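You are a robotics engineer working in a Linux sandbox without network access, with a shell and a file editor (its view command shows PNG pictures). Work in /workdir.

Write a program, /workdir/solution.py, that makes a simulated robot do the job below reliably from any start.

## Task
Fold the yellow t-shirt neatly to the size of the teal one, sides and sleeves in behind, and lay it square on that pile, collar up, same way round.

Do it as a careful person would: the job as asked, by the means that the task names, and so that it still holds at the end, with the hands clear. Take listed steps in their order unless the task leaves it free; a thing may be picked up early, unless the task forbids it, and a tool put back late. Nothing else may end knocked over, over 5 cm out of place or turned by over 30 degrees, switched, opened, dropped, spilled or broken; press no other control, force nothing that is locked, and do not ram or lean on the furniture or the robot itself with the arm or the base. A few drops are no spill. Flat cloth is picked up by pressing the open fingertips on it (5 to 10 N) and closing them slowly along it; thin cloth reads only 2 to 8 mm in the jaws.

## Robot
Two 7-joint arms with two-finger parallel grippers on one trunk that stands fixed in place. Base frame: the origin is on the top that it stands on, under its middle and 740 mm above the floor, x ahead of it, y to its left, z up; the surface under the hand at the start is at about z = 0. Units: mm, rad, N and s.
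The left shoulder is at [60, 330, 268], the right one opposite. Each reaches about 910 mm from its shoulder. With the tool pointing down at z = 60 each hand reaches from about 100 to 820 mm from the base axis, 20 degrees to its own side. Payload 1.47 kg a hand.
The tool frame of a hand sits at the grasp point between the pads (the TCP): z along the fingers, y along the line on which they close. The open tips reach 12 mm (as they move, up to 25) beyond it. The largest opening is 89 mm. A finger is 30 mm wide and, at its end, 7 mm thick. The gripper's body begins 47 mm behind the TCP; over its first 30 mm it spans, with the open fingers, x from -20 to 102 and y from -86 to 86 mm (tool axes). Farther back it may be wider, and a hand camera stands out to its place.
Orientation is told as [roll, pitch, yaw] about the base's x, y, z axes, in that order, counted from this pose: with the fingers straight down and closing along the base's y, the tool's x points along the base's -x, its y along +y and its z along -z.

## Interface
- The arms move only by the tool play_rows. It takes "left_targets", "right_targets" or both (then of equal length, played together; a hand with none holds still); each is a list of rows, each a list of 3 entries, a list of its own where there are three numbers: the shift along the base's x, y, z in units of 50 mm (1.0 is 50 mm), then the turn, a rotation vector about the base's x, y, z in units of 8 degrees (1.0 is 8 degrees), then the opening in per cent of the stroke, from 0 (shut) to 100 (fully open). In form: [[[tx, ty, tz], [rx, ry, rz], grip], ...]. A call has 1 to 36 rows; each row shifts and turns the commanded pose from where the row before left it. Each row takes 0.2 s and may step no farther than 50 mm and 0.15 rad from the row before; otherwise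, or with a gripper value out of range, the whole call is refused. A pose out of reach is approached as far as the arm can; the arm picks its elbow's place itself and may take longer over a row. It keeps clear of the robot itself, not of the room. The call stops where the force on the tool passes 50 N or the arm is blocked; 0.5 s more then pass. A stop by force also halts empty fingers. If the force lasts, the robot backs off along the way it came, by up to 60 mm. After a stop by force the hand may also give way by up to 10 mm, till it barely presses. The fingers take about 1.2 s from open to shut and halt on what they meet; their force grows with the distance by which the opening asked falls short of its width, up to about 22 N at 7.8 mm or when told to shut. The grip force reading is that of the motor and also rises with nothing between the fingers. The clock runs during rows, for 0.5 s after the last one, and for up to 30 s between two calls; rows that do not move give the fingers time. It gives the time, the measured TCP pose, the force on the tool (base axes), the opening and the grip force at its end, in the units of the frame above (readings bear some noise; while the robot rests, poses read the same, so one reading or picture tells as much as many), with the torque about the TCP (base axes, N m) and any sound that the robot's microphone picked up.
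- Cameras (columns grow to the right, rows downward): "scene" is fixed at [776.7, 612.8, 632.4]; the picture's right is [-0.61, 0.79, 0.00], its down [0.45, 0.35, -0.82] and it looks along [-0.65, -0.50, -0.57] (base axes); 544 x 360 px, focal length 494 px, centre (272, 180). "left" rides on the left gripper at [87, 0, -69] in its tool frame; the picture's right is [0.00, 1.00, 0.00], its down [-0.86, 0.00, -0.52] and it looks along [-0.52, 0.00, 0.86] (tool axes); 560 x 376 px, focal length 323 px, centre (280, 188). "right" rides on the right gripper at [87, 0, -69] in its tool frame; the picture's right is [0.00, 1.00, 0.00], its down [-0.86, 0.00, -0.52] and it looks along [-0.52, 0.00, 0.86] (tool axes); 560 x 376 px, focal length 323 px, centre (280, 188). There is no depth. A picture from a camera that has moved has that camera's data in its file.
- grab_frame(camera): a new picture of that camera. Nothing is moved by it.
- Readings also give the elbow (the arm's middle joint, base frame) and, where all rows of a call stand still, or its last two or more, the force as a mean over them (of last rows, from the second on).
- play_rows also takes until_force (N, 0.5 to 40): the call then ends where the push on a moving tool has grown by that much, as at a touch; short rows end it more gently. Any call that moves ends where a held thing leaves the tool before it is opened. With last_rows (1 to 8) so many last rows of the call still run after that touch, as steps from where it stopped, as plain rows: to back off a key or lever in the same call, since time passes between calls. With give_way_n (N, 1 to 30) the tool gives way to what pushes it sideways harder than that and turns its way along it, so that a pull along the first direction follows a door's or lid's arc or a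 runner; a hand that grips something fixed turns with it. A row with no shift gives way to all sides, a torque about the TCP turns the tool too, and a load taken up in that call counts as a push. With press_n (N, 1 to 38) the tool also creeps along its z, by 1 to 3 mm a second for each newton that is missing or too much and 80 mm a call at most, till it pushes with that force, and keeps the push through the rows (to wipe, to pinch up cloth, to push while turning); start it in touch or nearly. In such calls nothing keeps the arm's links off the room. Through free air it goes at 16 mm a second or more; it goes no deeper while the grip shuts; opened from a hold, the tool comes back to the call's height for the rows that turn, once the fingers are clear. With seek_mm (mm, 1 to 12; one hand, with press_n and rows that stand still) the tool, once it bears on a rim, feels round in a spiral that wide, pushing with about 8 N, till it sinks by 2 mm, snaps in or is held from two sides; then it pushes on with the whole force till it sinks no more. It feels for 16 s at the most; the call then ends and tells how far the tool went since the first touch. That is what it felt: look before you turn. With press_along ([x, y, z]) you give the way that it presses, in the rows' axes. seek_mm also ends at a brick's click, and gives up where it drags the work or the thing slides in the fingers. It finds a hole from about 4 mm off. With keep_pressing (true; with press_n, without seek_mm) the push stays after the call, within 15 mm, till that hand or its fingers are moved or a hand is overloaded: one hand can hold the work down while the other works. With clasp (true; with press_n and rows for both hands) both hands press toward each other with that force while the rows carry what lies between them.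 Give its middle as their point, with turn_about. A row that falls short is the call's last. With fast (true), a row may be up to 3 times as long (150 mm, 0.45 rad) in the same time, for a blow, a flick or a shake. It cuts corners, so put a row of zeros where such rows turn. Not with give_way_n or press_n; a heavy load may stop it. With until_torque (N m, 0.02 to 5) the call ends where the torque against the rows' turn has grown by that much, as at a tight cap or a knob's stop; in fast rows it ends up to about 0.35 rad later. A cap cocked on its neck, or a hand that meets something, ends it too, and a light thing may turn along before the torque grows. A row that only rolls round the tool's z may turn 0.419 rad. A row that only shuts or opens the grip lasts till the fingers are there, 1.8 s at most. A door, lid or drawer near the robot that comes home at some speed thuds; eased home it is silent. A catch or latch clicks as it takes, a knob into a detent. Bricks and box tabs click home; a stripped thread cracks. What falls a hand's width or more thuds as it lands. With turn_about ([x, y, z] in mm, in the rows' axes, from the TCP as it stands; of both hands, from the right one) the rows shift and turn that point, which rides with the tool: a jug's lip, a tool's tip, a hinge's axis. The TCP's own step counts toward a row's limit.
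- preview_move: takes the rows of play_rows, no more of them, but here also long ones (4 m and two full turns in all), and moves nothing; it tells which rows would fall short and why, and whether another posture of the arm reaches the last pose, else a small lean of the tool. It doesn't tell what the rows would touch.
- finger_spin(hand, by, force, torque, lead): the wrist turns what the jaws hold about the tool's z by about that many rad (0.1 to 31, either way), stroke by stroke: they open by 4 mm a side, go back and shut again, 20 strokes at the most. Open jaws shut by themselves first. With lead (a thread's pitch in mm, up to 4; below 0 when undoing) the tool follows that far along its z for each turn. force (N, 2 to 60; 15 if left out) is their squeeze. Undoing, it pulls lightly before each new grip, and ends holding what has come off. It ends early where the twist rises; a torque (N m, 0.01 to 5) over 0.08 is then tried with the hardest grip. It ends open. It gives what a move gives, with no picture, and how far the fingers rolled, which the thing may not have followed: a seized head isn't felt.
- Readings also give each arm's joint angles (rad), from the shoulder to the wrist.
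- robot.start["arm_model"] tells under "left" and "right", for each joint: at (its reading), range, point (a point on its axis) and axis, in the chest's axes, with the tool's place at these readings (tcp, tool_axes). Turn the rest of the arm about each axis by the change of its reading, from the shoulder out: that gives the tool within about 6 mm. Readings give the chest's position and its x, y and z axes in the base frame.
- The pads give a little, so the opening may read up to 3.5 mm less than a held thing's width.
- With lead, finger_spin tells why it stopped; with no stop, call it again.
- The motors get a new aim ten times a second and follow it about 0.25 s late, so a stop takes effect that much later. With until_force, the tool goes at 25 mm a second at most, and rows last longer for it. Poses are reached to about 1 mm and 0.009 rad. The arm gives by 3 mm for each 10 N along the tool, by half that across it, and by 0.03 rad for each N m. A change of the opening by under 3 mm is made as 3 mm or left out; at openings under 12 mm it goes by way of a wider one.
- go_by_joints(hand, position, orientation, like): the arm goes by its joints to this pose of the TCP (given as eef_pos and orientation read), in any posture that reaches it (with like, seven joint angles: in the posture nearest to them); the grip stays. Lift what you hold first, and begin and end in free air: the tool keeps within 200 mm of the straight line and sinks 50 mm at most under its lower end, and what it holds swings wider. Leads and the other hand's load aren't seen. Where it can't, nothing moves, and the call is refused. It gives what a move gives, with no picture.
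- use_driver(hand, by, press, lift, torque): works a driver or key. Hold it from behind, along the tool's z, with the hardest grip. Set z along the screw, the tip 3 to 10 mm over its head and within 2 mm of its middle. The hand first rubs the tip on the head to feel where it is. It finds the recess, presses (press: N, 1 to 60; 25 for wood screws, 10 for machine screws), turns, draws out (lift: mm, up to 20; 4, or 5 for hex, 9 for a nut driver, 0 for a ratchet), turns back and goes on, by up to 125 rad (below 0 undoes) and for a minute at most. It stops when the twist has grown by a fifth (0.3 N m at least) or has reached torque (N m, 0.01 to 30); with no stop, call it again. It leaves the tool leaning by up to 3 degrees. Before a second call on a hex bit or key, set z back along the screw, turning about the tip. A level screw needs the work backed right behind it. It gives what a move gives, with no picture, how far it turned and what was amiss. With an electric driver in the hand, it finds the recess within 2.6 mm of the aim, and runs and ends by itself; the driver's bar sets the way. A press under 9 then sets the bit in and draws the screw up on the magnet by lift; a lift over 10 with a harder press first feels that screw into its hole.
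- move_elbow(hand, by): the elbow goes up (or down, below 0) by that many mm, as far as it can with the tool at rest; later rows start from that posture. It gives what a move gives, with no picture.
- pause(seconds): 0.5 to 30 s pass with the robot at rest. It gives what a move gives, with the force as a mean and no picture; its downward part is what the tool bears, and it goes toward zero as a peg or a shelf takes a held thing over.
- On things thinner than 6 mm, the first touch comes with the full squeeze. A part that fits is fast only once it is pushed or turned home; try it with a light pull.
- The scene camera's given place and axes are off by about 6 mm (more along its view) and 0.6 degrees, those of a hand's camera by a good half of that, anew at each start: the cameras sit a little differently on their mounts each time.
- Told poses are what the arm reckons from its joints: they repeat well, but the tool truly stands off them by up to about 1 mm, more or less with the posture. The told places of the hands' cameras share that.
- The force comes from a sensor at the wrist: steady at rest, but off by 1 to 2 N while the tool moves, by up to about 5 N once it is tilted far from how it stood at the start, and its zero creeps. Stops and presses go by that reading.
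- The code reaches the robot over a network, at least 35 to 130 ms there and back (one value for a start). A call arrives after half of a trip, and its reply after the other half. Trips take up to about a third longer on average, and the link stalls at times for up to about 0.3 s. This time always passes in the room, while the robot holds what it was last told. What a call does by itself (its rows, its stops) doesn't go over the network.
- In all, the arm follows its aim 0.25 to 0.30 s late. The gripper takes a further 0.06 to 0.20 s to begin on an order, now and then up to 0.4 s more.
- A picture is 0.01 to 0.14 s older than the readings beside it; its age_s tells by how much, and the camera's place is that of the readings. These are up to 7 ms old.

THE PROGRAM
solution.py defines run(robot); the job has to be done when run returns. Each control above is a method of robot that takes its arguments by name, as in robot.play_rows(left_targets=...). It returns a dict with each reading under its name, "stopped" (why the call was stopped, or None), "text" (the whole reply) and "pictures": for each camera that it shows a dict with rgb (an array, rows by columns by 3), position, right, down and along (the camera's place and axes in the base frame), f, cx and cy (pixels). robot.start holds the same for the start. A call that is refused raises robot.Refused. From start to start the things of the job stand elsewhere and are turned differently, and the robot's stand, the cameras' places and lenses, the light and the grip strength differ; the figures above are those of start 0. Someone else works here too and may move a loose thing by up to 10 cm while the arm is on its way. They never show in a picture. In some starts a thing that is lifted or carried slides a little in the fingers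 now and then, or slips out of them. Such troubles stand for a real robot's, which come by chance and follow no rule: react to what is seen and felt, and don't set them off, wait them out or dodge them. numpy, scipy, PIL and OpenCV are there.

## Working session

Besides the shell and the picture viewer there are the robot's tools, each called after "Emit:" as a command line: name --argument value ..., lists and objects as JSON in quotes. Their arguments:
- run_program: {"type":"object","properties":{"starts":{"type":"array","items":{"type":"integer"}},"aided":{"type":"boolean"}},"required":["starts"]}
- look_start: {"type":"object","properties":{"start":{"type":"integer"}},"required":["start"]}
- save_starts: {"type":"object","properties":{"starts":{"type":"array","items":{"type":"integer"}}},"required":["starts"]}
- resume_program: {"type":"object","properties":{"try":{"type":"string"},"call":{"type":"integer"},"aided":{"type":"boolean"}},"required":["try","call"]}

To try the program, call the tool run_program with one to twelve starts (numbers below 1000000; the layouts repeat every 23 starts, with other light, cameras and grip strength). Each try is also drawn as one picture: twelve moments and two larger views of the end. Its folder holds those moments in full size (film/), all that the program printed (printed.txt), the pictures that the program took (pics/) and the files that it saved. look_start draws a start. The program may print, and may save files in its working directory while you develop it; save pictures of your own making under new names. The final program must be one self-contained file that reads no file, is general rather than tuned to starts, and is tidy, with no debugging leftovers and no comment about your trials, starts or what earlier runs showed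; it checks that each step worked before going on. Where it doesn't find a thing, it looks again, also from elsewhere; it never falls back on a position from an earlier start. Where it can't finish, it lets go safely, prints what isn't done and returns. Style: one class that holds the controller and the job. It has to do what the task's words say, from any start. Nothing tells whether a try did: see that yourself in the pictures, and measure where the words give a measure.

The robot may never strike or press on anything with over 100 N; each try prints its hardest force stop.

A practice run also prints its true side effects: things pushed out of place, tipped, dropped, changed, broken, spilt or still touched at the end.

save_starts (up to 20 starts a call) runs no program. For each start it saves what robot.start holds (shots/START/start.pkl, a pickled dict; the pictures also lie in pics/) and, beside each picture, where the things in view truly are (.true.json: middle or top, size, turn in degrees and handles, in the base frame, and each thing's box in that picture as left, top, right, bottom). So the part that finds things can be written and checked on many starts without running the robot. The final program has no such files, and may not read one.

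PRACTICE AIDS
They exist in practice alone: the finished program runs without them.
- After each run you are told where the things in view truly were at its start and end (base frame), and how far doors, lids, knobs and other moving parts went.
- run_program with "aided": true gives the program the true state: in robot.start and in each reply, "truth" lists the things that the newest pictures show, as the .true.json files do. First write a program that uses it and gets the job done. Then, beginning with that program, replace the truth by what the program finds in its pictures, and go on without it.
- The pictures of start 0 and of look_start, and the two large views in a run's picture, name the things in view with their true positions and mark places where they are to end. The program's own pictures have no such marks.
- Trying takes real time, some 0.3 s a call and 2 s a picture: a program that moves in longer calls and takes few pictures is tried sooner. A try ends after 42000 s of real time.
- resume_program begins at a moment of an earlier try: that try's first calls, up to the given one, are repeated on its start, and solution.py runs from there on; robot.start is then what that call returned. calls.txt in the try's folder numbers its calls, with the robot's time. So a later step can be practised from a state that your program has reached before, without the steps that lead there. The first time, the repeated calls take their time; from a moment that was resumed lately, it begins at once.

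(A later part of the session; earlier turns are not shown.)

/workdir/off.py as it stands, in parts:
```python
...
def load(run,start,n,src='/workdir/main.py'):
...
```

Emit:
run_program --starts '[368,370,372,374,376,378,380,382,384,386,388,390]'

```text
start 368: the program ran to its end; ended at 672 s after 369 calls; force stops 0; side effects: none; picture: runs/023_start368/film.png
truly, at the start (base frame, mm): yellow t-shirt middle [306.0, 346.0, 26.0], its own corners (two of the hem, then the upper outer ends) [[287.0, 344.0, 1.0], [342.0, 306.0, 1.0], [377.0, 283.0, 5.0], [215.0, 384.0, 1.0]], the middle of its top edge [354.0, 242.0, 1.0], 24% lying open; folded teal t-shirt middle [184.0, 638.0, 31.0], turned 84.0 degrees; folded white t-shirt middle [187.0, 651.0, 10.0], turned 82.0 degrees
truly, at the end (base frame, mm): yellow t-shirt middle [197.0, 622.0, 53.0], its own corners (two of the hem, then the upper outer ends) [[110.0, 549.0, 46.0], [133.0, 693.0, 60.0], [155.0, 578.0, 61.0], [143.0, 592.0, 46.0]], the middle of its top edge [75.0, 643.0, 43.0], 31% lying open; folded teal t-shirt middle [181.0, 627.0, 31.0], turned 85.0 degrees; folded white t-shirt middle [184.0, 631.0, 10.0], turned 85.0 degrees
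The yellow shirt lies folded on the pile.

start 370: the program ran to its end; ended at 660 s after 371 calls; force stops 0; side effects: none; picture: runs/023_start370/film.png
truly, at the start (base frame, mm): yellow t-shirt middle [199.0, 34.0, 26.0], its own corners (two of the hem, then the upper outer ends) [[215.0, 23.0, 1.0], [198.0, 88.0, 1.0], [187.0, 129.0, 5.0], [242.0, -55.0, 1.0]], the middle of its top edge [231.0, 145.0, 1.0], 24% lying open; folded teal t-shirt middle [312.0, -186.0, 31.0], turned -68.0 degrees; folded white t-shirt middle [314.0, -194.0, 10.0], turned -71.0 degrees
truly, at the end (base frame, mm): yellow t-shirt middle [302.0, -180.0, 53.0], its own corners (two of the hem, then the upper outer ends) [[366.0, -95.0, 45.0], [401.0, -210.0, 47.0], [337.0, -124.0, 64.0], [344.0, -199.0, 52.0]], the middle of its top edge [414.0, -137.0, 43.0], 30% lying open
The yellow shirt lies folded on the pile.

start 372: the program ran to its end; ended at 521 s after 295 calls; force stops 0; side effects: none; picture: runs/023_start372/film.png
truly, at the start (base frame, mm): yellow t-shirt middle [464.0, -140.0, 26.0], its own corners (two of the hem, then the upper outer ends) [[476.0, -125.0, 1.0], [410.0, -138.0, 1.0], [369.0, -146.0, 5.0], [555.0, -102.0, 1.0]], the middle of its top edge [355.0, -101.0, 1.0], 24% lying open
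truly, at the end (base frame, mm): yellow t-shirt middle [745.0, -193.0, 53.0], its own corners (two of the hem, then the upper outer ends) [[716.0, -98.0, 55.0], [801.0, -139.0, 58.0], [765.0, -128.0, 48.0], [763.0, -141.0, 48.0]], the middle of its top edge [768.0, -68.0, 38.0], 31% lying open
The yellow shirt lies folded on the pile.

start 374: the program ran to its end; ended at 647 s after 375 calls; force stops 0; side effects: none; picture: runs/023_start374/film.png
truly, at the start (base frame, mm): yellow t-shirt middle [196.0, 563.0, 26.0], its own corners (two of the hem, then the upper outer ends) [[178.0, 566.0, 1.0], [221.0, 515.0, 1.0], [248.0, 483.0, 5.0], [119.0, 624.0, 1.0]], the middle of its top edge [216.0, 450.0, 1.0], 24% lying open
truly, at the end (base frame, mm): yellow t-shirt middle [245.0, 773.0, 54.0], its own corners (two of the hem, then the upper outer ends) [[200.0, 681.0, 49.0], [161.0, 798.0, 53.0], [194.0, 727.0, 57.0], [190.0, 771.0, 47.0]], the middle of its top edge [133.0, 710.0, 43.0], 32% lying open
Trying again: the left hand fell short.
Trying again: the left hand fell short.
Trying again: the fingers caught no cloth.
The yellow shirt lies folded on the pile.

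start 376: the program ran to its end; ended at 454 s after 257 calls; force stops 0; side effects: none; picture: runs/023_start376/film.png
truly, at the start (base frame, mm): yellow t-shirt middle [318.0, -33.0, 26.0], its own corners (two of the hem, then the upper outer ends) [[312.0, -15.0, 1.0], [289.0, -78.0, 1.0], [276.0, -118.0, 5.0], [332.0, 65.0, 1.0]], the middle of its top edge [230.0, -107.0, 1.0], 24% lying open; folded teal t-shirt middle [569.0, 172.0, 31.0], turned 24.0 degrees; folded white t-shirt middle [576.0, 171.0, 10.0], turned 22.0 degrees
truly, at the end (base frame, mm): yellow t-shirt middle [568.0, 161.0, 55.0], its own corners (two of the hem, then the upper outer ends) [[445.0, 213.0, 43.0], [583.0, 227.0, 51.0], [607.0, 206.0, 64.0], [549.0, 211.0, 56.0]], the middle of its top edge [528.0, 283.0, 37.0], 30% lying open
Trying again: the cloth slipped from the left hand.
The yellow shirt lies folded on the pile.

start 378: the program ran to its end; ended at 439 s after 260 calls; force stops 0; side effects: none; picture: runs/023_start378/film.png
truly, at the start (base frame, mm): yellow t-shirt middle [514.0, 243.0, 26.0], its own corners (two of the hem, then the upper outer ends) [[507.0, 261.0, 1.0], [488.0, 196.0, 1.0], [477.0, 156.0, 5.0], [522.0, 342.0, 1.0]], the middle of its top edge [430.0, 164.0, 1.0], 24% lying open; folded teal t-shirt middle [758.0, 391.0, 31.0], turned 48.0 degrees; folded white t-shirt middle [763.0, 396.0, 10.0], turned 45.0 degrees
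truly, at the end (base frame, mm): yellow t-shirt middle [781.0, 368.0, 55.0], its own corners (two of the hem, then the upper outer ends) [[697.0, 353.0, 43.0], [761.0, 462.0, 46.0], [713.0, 377.0, 63.0], [756.0, 393.0, 58.0]], the middle of its top edge [676.0, 447.0, 44.0], 31% lying open
The yellow shirt lies folded on the pile.

start 380: the program ran to its end; ended at 752 s after 431 calls; force stops 0; side effects: none; picture: runs/023_start380/film.png
truly, at the start (base frame, mm): yellow t-shirt middle [210.0, 34.0, 26.0], its own corners (two of the hem, then the upper outer ends) [[210.0, 53.0, 1.0], [169.0, 0.0, 1.0], [143.0, -34.0, 5.0], [254.0, 122.0, 1.0]], the middle of its top edge [104.0, -9.0, 1.0], 24% lying open; folded teal t-shirt middle [384.0, 165.0, 31.0], turned 49.0 degrees; folded white t-shirt middle [387.0, 170.0, 10.0], turned 47.0 degrees
truly, at the end (base frame, mm): yellow t-shirt middle [389.0, 153.0, 55.0], its own corners (two of the hem, then the upper outer ends) [[300.0, 161.0, 53.0], [361.0, 221.0, 58.0], [368.0, 200.0, 56.0], [323.0, 131.0, 56.0]], the middle of its top edge [290.0, 222.0, 43.0], 29% lying open
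The yellow shirt lies folded on the pile.

start 382: the program ran to its end; ended at 798 s after 472 calls; force stops 0; side effects: none; picture: runs/023_start382/film.png
truly, at the start (base frame, mm): yellow t-shirt middle [407.0, 448.0, 26.0], its own corners (two of the hem, then the upper outer ends) [[390.0, 458.0, 1.0], [413.0, 395.0, 1.0], [429.0, 356.0, 5.0], [355.0, 532.0, 1.0]], the middle of its top edge [387.0, 336.0, 1.0], 24% lying open; folded teal t-shirt middle [443.0, 637.0, 31.0], turned 72.0 degrees; folded white t-shirt middle [448.0, 643.0, 10.0], turned 69.0 degrees
truly, at the end (base frame, mm): yellow t-shirt middle [460.0, 632.0, 53.0], its own corners (two of the hem, then the upper outer ends) [[360.0, 601.0, 50.0], [386.0, 692.0, 48.0], [428.0, 614.0, 52.0], [452.0, 668.0, 49.0]], the middle of its top edge [342.0, 663.0, 43.0], 30% lying open
The yellow shirt lies folded on the pile.

start 384: the program ran to its end; ended at 640 s after 371 calls; force stops 0; side effects: none; picture: runs/023_start384/film.png
truly, at the start (base frame, mm): yellow t-shirt middle [521.0, 102.0, 26.0], its own corners (two of the hem, then the upper outer ends) [[511.0, 118.0, 1.0], [503.0, 52.0, 1.0], [499.0, 10.0, 5.0], [513.0, 201.0, 1.0]], the middle of its top edge [452.0, 11.0, 1.0], 24% lying open; folded teal t-shirt middle [671.0, 231.0, 31.0], turned 56.0 degrees
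truly, at the end (base frame, mm): yellow t-shirt middle [685.0, 217.0, 55.0], its own corners (two of the hem, then the upper outer ends) [[590.0, 228.0, 52.0], [642.0, 320.0, 47.0], [690.0, 235.0, 55.0], [691.0, 263.0, 53.0]], the middle of its top edge [577.0, 263.0, 43.0], 29% lying open
The yellow shirt lies folded on the pile.

start 386: the program ran to its end; ended at 538 s after 318 calls; force stops 0; side effects: none; picture: runs/023_start386/film.png
truly, at the start (base frame, mm): yellow t-shirt middle [494.0, -40.0, 26.0], its own corners (two of the hem, then the upper outer ends) [[476.0, -35.0, 1.0], [516.0, -89.0, 1.0], [541.0, -122.0, 5.0], [421.0, 27.0, 1.0]], the middle of its top edge [507.0, -154.0, 1.0], 24% lying open; folded teal t-shirt middle [511.0, 227.0, 31.0], turned 103.0 degrees; folded white t-shirt middle [509.0, 229.0, 10.0], turned 100.0 degrees
truly, at the end (base frame, mm): yellow t-shirt middle [502.0, 225.0, 55.0], its own corners (two of the hem, then the upper outer ends) [[438.0, 171.0, 50.0], [421.0, 261.0, 50.0], [472.0, 231.0, 46.0], [489.0, 175.0, 53.0]], the middle of its top edge [377.0, 204.0, 39.0], 30% lying open
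The yellow shirt lies folded on the pile.

start 388: the program ran to its end; ended at 597 s after 328 calls; force stops 0; side effects: none; picture: runs/023_start388/film.png
truly, at the start (base frame, mm): yellow t-shirt middle [456.0, -63.0, 26.0], its own corners (two of the hem, then the upper outer ends) [[437.0, -59.0, 1.0], [479.0, -111.0, 1.0], [505.0, -144.0, 5.0], [380.0, 1.0, 1.0]], the middle of its top edge [472.0, -177.0, 1.0], 24% lying open; folded teal t-shirt middle [392.0, 281.0, 31.0], turned 68.0 degrees; folded white t-shirt middle [398.0, 284.0, 10.0], turned 66.0 degrees
truly, at the end (base frame, mm): yellow t-shirt middle [420.0, 263.0, 55.0], its own corners (two of the hem, then the upper outer ends) [[332.0, 251.0, 45.0], [364.0, 337.0, 50.0], [392.0, 268.0, 61.0], [397.0, 244.0, 49.0]], the middle of its top edge [313.0, 322.0, 43.0], 30% lying open; folded teal t-shirt middle [401.0, 271.0, 31.0], turned 67.0 degrees
The yellow shirt lies folded on the pile.

start 390: the program ran to its end; ended at 942 s after 529 calls; force stops 0; side effects: none; picture: runs/023_start390/film.png
truly, at the start (base frame, mm): yellow t-shirt middle [221.0, -8.0, 26.0], its own corners (two of the hem, then the upper outer ends) [[204.0, 0.0, 1.0], [236.0, -59.0, 1.0], [256.0, -96.0, 5.0], [158.0, 68.0, 1.0]], the middle of its top edge [217.0, -123.0, 1.0], 24% lying open; folded teal t-shirt middle [277.0, 266.0, 31.0], turned 90.0 degrees; folded white t-shirt middle [279.0, 275.0, 10.0], turned 87.0 degrees
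truly, at the end (base frame, mm): yellow t-shirt middle [302.0, 263.0, 54.0], its own corners (two of the hem, then the upper outer ends) [[240.0, 232.0, 45.0], [236.0, 327.0, 46.0], [252.0, 220.0, 64.0], [246.0, 262.0, 58.0]], the middle of its top edge [171.0, 279.0, 44.0], 32% lying open; folded teal t-shirt middle [287.0, 266.0, 31.0], turned 87.0 degrees; folded white t-shirt middle [289.0, 269.0, 10.0], turned 87.0 degrees
Trying again: the left hand fell short.
The yellow shirt lies folded on the pile.
```

```bash
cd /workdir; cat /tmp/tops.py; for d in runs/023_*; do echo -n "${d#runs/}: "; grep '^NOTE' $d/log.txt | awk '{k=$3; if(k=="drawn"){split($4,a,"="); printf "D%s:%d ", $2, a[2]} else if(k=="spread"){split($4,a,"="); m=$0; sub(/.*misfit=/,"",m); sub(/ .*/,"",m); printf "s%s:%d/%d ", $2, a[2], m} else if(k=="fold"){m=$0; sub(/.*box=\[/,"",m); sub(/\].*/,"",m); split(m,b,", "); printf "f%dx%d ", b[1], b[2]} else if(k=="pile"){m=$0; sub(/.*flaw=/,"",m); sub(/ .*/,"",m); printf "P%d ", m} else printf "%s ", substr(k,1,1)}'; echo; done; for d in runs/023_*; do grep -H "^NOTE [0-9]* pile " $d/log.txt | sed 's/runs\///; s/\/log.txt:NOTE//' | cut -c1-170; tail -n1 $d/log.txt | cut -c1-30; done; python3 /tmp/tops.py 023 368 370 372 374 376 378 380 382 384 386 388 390
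```

```text
import sys,glob,re,cv2,numpy as np
run=sys.argv[1]; starts=sys.argv[2:]
ims=[]
for s in starts:
    d=f'/workdir/runs/{run}_start{s}'
    L=open(d+'/log.txt').read()
    m=re.findall(r'NOTE (\d+) pile',L)
    if not m: continue
    z=np.load(f'{d}/view{int(m[-1]):02d}.npz'); o,t,size=z['pile']
    u,v=np.meshgrid(np.arange(-140,140,.75),np.arange(-160,160,.75)); w=o+t*(-u*-1+1j*v)
    k=(w-(-200-900j))/2
    im=cv2.remap(z['rgb'],k.imag.astype(np.float32),k.real.astype(np.float32),cv2.INTER_CUBIC)[...,::-1].copy()
    cv2.rectangle(im,(int((140-94.5)/.75),int((160-114.5)/.75)),(int((140+94.5)/.75),int((160+114.5)/.75)),(255,0,0),1)
    cv2.putText(im,s,(5,20),0,.7,(255,255,255),2); ims.append(im)
ims+=[ims[0]*0]*(-len(ims)%4)
cv2.imwrite('/tmp/s.png',np.vstack([np.hstack(ims[i:i+4]) for i in range(0,len(ims),4)]))
023_start368: s1:-1824/0 D2:446 D3:454 D4:360 D5:442 D6:500 s7:700/128 s8:660/113 s9:684/40 s10:1256/8 f297x444 f189x435 f195x221 P13 e 
023_start370: s1:-2352/0 D2:429 D3:412 D4:317 D5:409 D6:502 s7:676/167 s8:804/82 s9:1296/8 f331x444 f188x446 f196x221 P9 e 
023_start372: s1:-1528/0 D2:430 D3:409 D4:481 s5:836/109 s6:1084/15 f300x438 f204x437 f207x221 P17 e 
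023_start374: s1:-2100/0 D2:453 D3:479 s4:492/182 h s6:276/0 s7:296/0 D8:479 s9:904/78 h s11:888/3 f336x370 h f317x362 f196x371 f194x145 P17 e 
023_start376: s1:-1392/0 D2:466 s3:420/163 s4:1016/16 f311x438 h f211x449 f207x225 P18 e 
023_start378: s1:-2136/0 D2:462 s3:580/143 s4:676/23 s5:1284/11 f320x429 f192x434 f209x233 P21 e 
023_start380: s1:-2336/0 D2:459 D3:473 s4:448/134 s5:252/0 s6:768/28 D7:460 D8:482 s9:220/0 s10:336/143 s11:808/87 s12:1060/10 f326x442 f193x433 f188x216 P7 e 
023_start382: s1:-1700/0 D2:436 D3:419 D4:256 D5:472 s6:524/137 s7:324/0 s8:604/105 s9:180/0 D10:430 D11:417 D12:348 D13:471 s14:812/91 s15:1072/12 f317x436 f188x441 f193x220 P6 e 
023_start384: s1:-1388/0 D2:435 D3:451 D4:436 D5:424 D6:382 D7:465 s8:712/107 s9:840/20 s10:960/16 f337x434 f184x430 f192x215 P9 e 
023_start386: s1:-1388/0 D2:453 D3:490 s4:604/139 s5:600/31 s6:828/90 s7:1112/9 f285x443 f182x435 f185x225 P6 e 
023_start388: s1:-1940/0 D2:455 D3:472 s4:388/185 s5:496/33 s6:772/129 s7:1156/10 f283x436 f182x437 f184x220 P10 e 
023_start390: s1:-1596/0 D2:452 D3:490 s4:320/0 s5:84/0 s6:268/0 D7:451 D8:418 D9:441 D10:406 D11:457 s12:660/163 s13:864/77 h s15:816/14 f284x382 f184x371 f194x114 P16 e 
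023_start368 14 pile low=[-5.86, -1.2] high=[9.86, 3.18] printed=(-11.61+60.22j) size=(204+233.4j) turn=-0.0 fill=0.92 flaw=13.72 at (458+224j) 0
  #369 [8360|672.3] park n=7 L
023_start370 13 pile low=[-1.91, -3.21] high=[9.91, 3.1] printed=(2.92+60.04j) size=(198+231.98j) turn=0.0 fill=0.91 flaw=9.82 at (406+227j) 180
  #371 [7874|660.4] park n=16 
023_start372 10 pile low=[-12.31, -11.81] high=[7.64, -4.52] printed=(-8.14+48.5j) size=(206.07+234.86j) turn=0.16 fill=0.91 flaw=17.95 at (370+261j) 180
  #295 [6216|521.1] park n=16 
023_start374 17 pile low=[-6.82, -10.81] high=[12.5, 2.62] printed=(0.33+47.25j) size=(208.57+242.77j) turn=3.45 fill=0.9 flaw=17.32 at (383+272j) 0
  #375 [9296|646.9] park n=7 L
023_start376 9 pile low=[-2.46, -9.93] high=[18.01, 1.36] printed=(-5.97+49.95j) size=(203.66+244.74j) turn=2.82 fill=0.91 flaw=18.47 at (346+286j) -179
  #257 [5726|454.3] park n=14 
023_start378 9 pile low=[-1.04, -2.11] high=[22.38, 13.48] printed=(4.87+67.85j) size=(212.21+246.97j) turn=4.65 fill=0.9 flaw=21.42 at (440+236j) 0
  #260 [6115|439.0] joints lef
023_start380 16 pile low=[-1.82, -1.15] high=[7.82, 2.66] printed=(2.06+52.17j) size=(197.23+227.57j) turn=3.2 fill=0.93 flaw=7.65 at (438+239j) 0
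  #431 [9587|751.4] park n=16 
023_start382 19 pile low=[-3.19, -2.31] high=[5.71, 4.71] printed=(-3.44+58.2j) size=(195.05+230.62j) turn=1.43 fill=0.93 flaw=6.9 at (423+267j) 0
  #472 [10092|798.0] joints le
023_start384 14 pile low=[-4.3, 2.21] high=[7.26, 1.13] printed=(9.52+58.19j) size=(198+223.52j) turn=1.31 fill=0.91 flaw=9.56 at (440+246j) -1
  #371 [8210|639.6] joints lef
023_start386 11 pile low=[1.81, -7.85] high=[-0.07, -2.81] printed=(2.18+44.5j) size=(184.4+231.24j) turn=-1.93 fill=0.94 flaw=6.85 at (484-184j) 10
  #318 [6858|537.5] park n=13 
023_start388 11 pile low=[-3.75, 2.98] high=[0.99, 8.53] printed=(-10.88+58.2j) size=(190+229.56j) turn=1.28 fill=0.92 flaw=10.88 at (463-223j) -1
  #328 [7485|597.1] joints lef
023_start390 19 pile low=[-6.0, -6.67] high=[12.0, 5.33] printed=(-4.87+49.06j) size=(201.92+236.62j) turn=0.76 fill=0.92 flaw=16.0 at (380-246j) 0
  #529 [10859|941.5] joints ri
```

View /tmp/s.png

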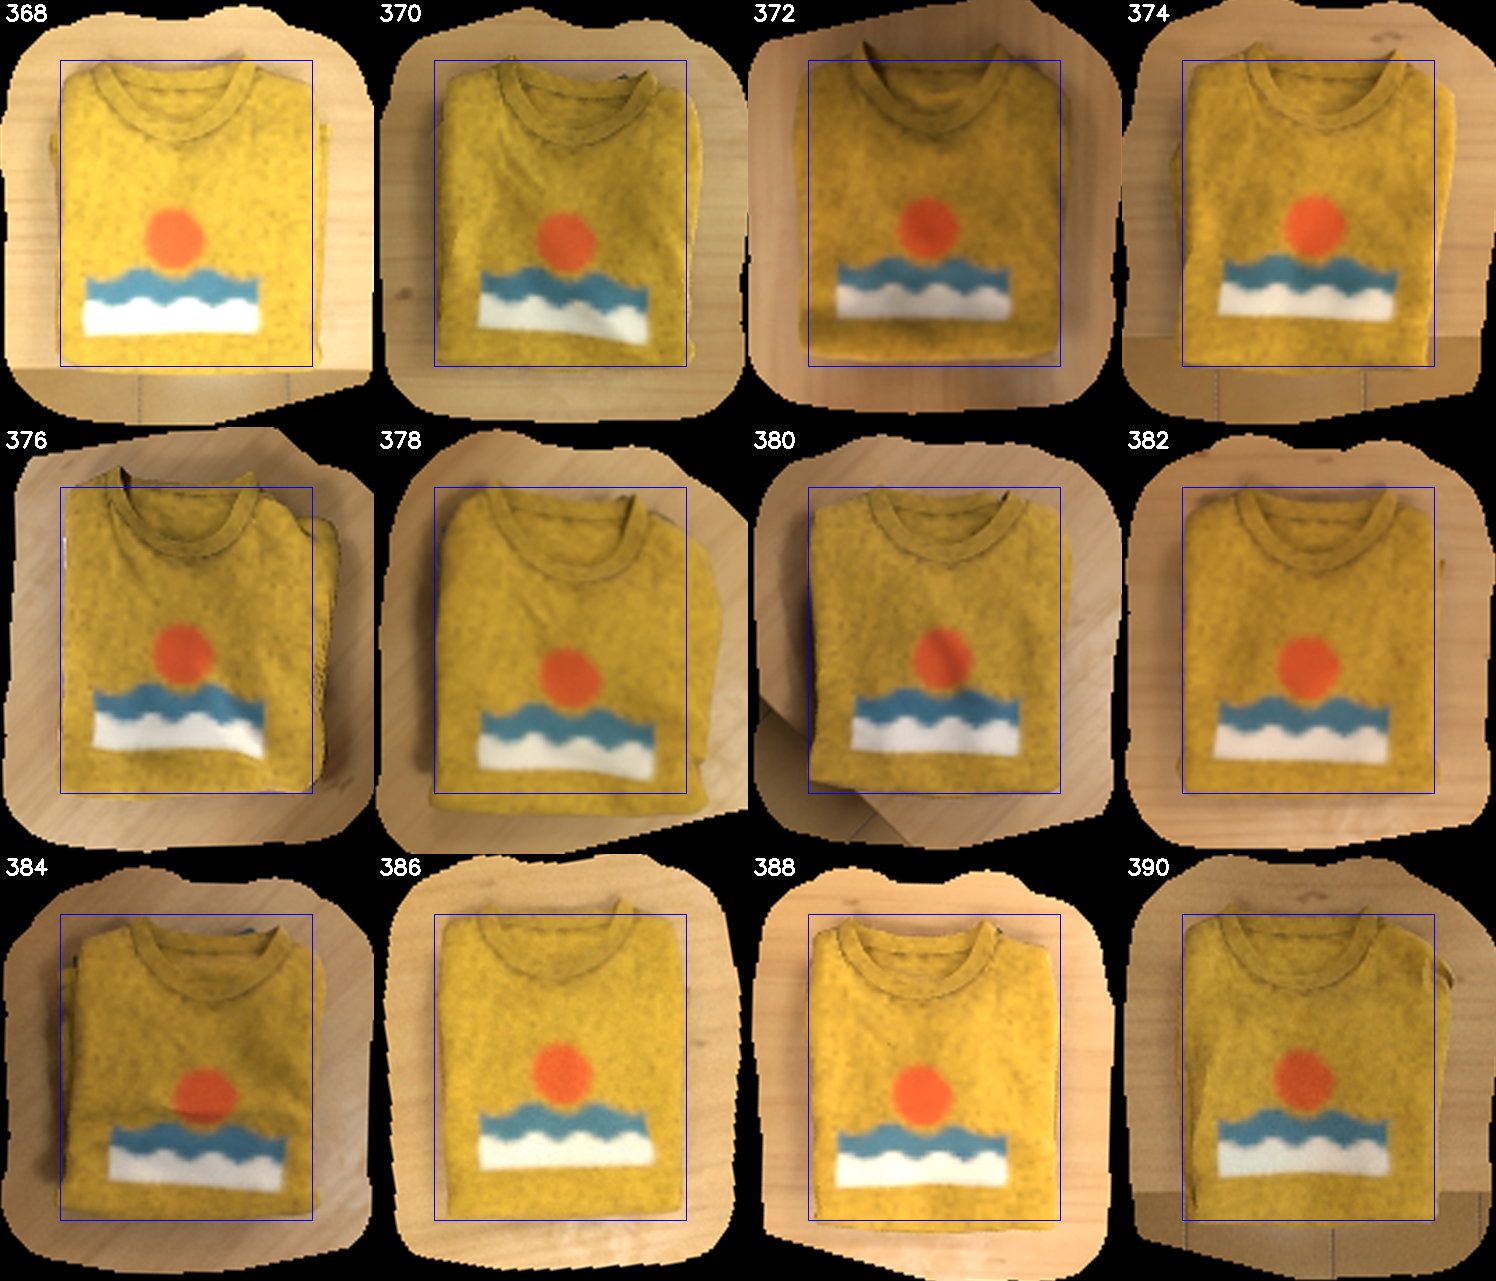

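```bash
cd /workdir && cat > /tmp/b.py <<'EOF'
import glob,re,numpy as np,cv2
rows=[]
for d in sorted(glob.glob('/workdir/runs/023_*')):
    L=[l for l in open(d+'/log.txt') if l.startswith('NOTE')]
    def fr(l):
        f=re.search(r' at \(?(\S+?)\)? (\S+)$',l.strip()); return complex(f[1]),np.exp(1j*np.radians(float(f[2])))/1j
    out=[]
    k=max(i for i,l in enumerate(L) if l.split()[2]=='spread'); o,t=fr(L[k])
    for l in L[k+1:]:
        n,kind=int(l.split()[1]),l.split()[2]
        if kind not in('fold','pile'): continue
        z=np.load(f'{d}/view{n:02d}.npz')
        if kind=='pile':
            po,pt,_=z['pile']; w=(z['rim']-po)/pt; w=-w.real+1j*(w.imag+114); bands=((35,110),(150,210))
        else:
            w=(z['rim']-o)/t; nf=len(re.search(r'folds=\[(.*?)\]',l)[1].split(','))
            bands=((70,130),(170,210)) if nf==3 else ((70,130),(190,240),(320,360))
        ext=lambda s:[round(float((s*w.real[(w.imag>a)&(w.imag<b)]).max())) for a,b in bands]
        out.append((kind[0],ext(1),ext(-1)))
    print(d[-3:],' '.join(f"{k}{a}{b if i else ''}".replace(' ','') for i,(k,a,b) in enumerate(out)))
ims=[]
for d in sorted(glob.glob('/workdir/runs/023_*')):
    p=sorted(glob.glob(d+'/pics/*_left.png')+glob.glob(d+'/pics/*_right.png'),key=lambda p:int(p.split('/')[-1].split('_')[0]))[-1]
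    im=cv2.imread(p)[:300,80:480].copy(); cv2.putText(im,d[-3:],(5,20),0,.7,(255,255,255),2); ims.append(im)
cv2.imwrite('/tmp/s.png',np.vstack([np.hstack(ims[i:i+4]) for i in range(0,12,4)]))
EOF
python3 /tmp/b.py; grep -h -B2 "NOTE .* hitch" runs/023_*/log.txt | grep -v "^--" | cut -c1-420
```

```text
368 f[75,82,88] f[95,88,85][88,97,104] f[95,90][97,104] p[100,96][104,100]
370 f[93,91,84] f[99,95,89][86,92,94] f[106,96][96,101] p[96,95][103,95]
372 f[86,92,92] f[115,104,93][87,92,95] f[113,107][92,91] p[105,99][101,95]
374 f[76,86,94] f[68,78,86][243,174,167] f[98,96,92][83,93,104] f[112,100][87,91] p[102,100][108,94]
376 f[81,82,76] f[89,84,80][108,112,129] f[89,88][116,117] p[90,96][113,105]
378 f[92,88,90] f[116,104,94][76,86,92] f[120,112][88,100] p[94,94][118,111]
380 f[86,89,93] f[120,112,100][73,83,89] f[112,104][77,82] p[95,95][101,92]
382 f[91,92,88] f[109,100,86][79,93,102] f[115,104][80,94] p[97,97][99,94]
384 f[99,97,94] f[125,116,104][58,72,82] f[125,123][62,71] p[97,98][101,96]
386 f[90,93,97] f[119,108,96][55,71,88] f[130,121][58,65] p[92,87][93,89]
388 f[88,87,87] f[130,114,98][53,72,87] f[127,114][62,72] p[96,90][94,90]
390 f[93,92,97] f[104,96,93][77,85,92] f[110,105][84,81] p[98,94][104,96]
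  #109 [3289|176.6] lay_out/release/release n=2 L[148, 142, 29] F[0, 0, 0] w30.0/0 R[150, -141, 29] F[0, 0, 1] w30.0/0
  #110 [3310|177.3] lay_out/release/release n=5 L[148, 142, 29] F[0, 0, 0] w30.0/0 R[148, -141, 29] F[0, 0, 0] w30.4/0 TEXT time: 177.3 left_eef_pos: [148.5, 141.7, 28.8] left_orientation: [-0.003, -0.002, -2.356] left_contact_force: [0.3, -0.5, 0.0] left_moment: [0.09, 0.07, 0.01] left_gripper_width: 30.0 left_grasp_force: 0.0 left_joint angles: [0.866, -0.471, 0.443, 3.149, 0.454, 0.468, 1.641] left_elbow: [-16.1, 
NOTE 5 hitch the left hand fell short 
  #218 [6845|370.9] lay_out/release/release n=2 L[147, 139, 28] F[0, 0, 4] w29.6/0 R[148, -142, 27] F[0, 0, 3] w29.6/0
  #219 [6877|372.4] lay_out/release/release n=5 L[132, 139, 28] F[1, 0, 1] w29.6/0 R[145, -142, 28] F[0, 0, 2] w29.6/1 TEXT time: 372.4 left_eef_pos: [131.9, 138.7, 28.3] left_orientation: [0.007, -0.002, 0.784] left_contact_force: [1.1, -0.2, 0.6] left_moment: [0.03, 0.09, 0.02] left_gripper_width: 29.6 left_grasp_force: 0.2 left_joint angles: [1.435, -0.48, -0.389, 3.161, -0.4, 0.468, -0.911] left_elbow: [67.0, 424
NOTE 10 hitch the left hand fell short 
  #270 [7490|456.7] flip/take/take/pinch/press n=4 L[469, -222, 27] F[0, 2, 7] w44.1/1 R[183, -164, 26] F[-1, 1, 7] w39.8/1
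  #271 [7541|458.8] fold_side/flip/take/take/pinch n=8 L[468, -205, 28] F[1, -1, 6] w3.9/8 R[182, -148, 27] F[-1, -2, 7] w0.0/0
NOTE 13 hitch the fingers caught no cloth 
  took {'left': ((1+4j), 430, 24), 'right': ((-4+1j), 495, 28)}
  #141 [3225|243.4] step/fold_side/flip n=11 L[544, 180, 33] F[0, 0, 0] w0.0/0 R[343, -43, 34] F[0, 1, 2] w2.5/28
NOTE 6 hitch the cloth slipped from the left hand 
  #395 [8722|703.9] lay_out/release/release n=2 L[147, 140, 28] F[-1, 0, 0] w30.0/0 R[148, -142, 27] F[0, -1, 3] w30.5/0
  #396 [8749|705.4] lay_out/release/release n=5 L[132, 140, 30] F[-1, 0, 0] w30.0/0 R[142, -142, 27] F[1, 0, 2] w30.5/0 TEXT time: 705.4 left_eef_pos: [131.9, 140.1, 29.5] left_orientation: [0.0, -0.003, 0.784] left_contact_force: [-0.7, 0.0, -0.2] left_moment: [0.0, -0.12, 0.0] left_gripper_width: 30.0 left_grasp_force: 0.0 left_joint angles: [1.503, -0.51, -0.508, 3.161, -0.531, 0.494, -0.831] left_elbow: [78.0, 43
NOTE 14 hitch the left hand fell short 
```

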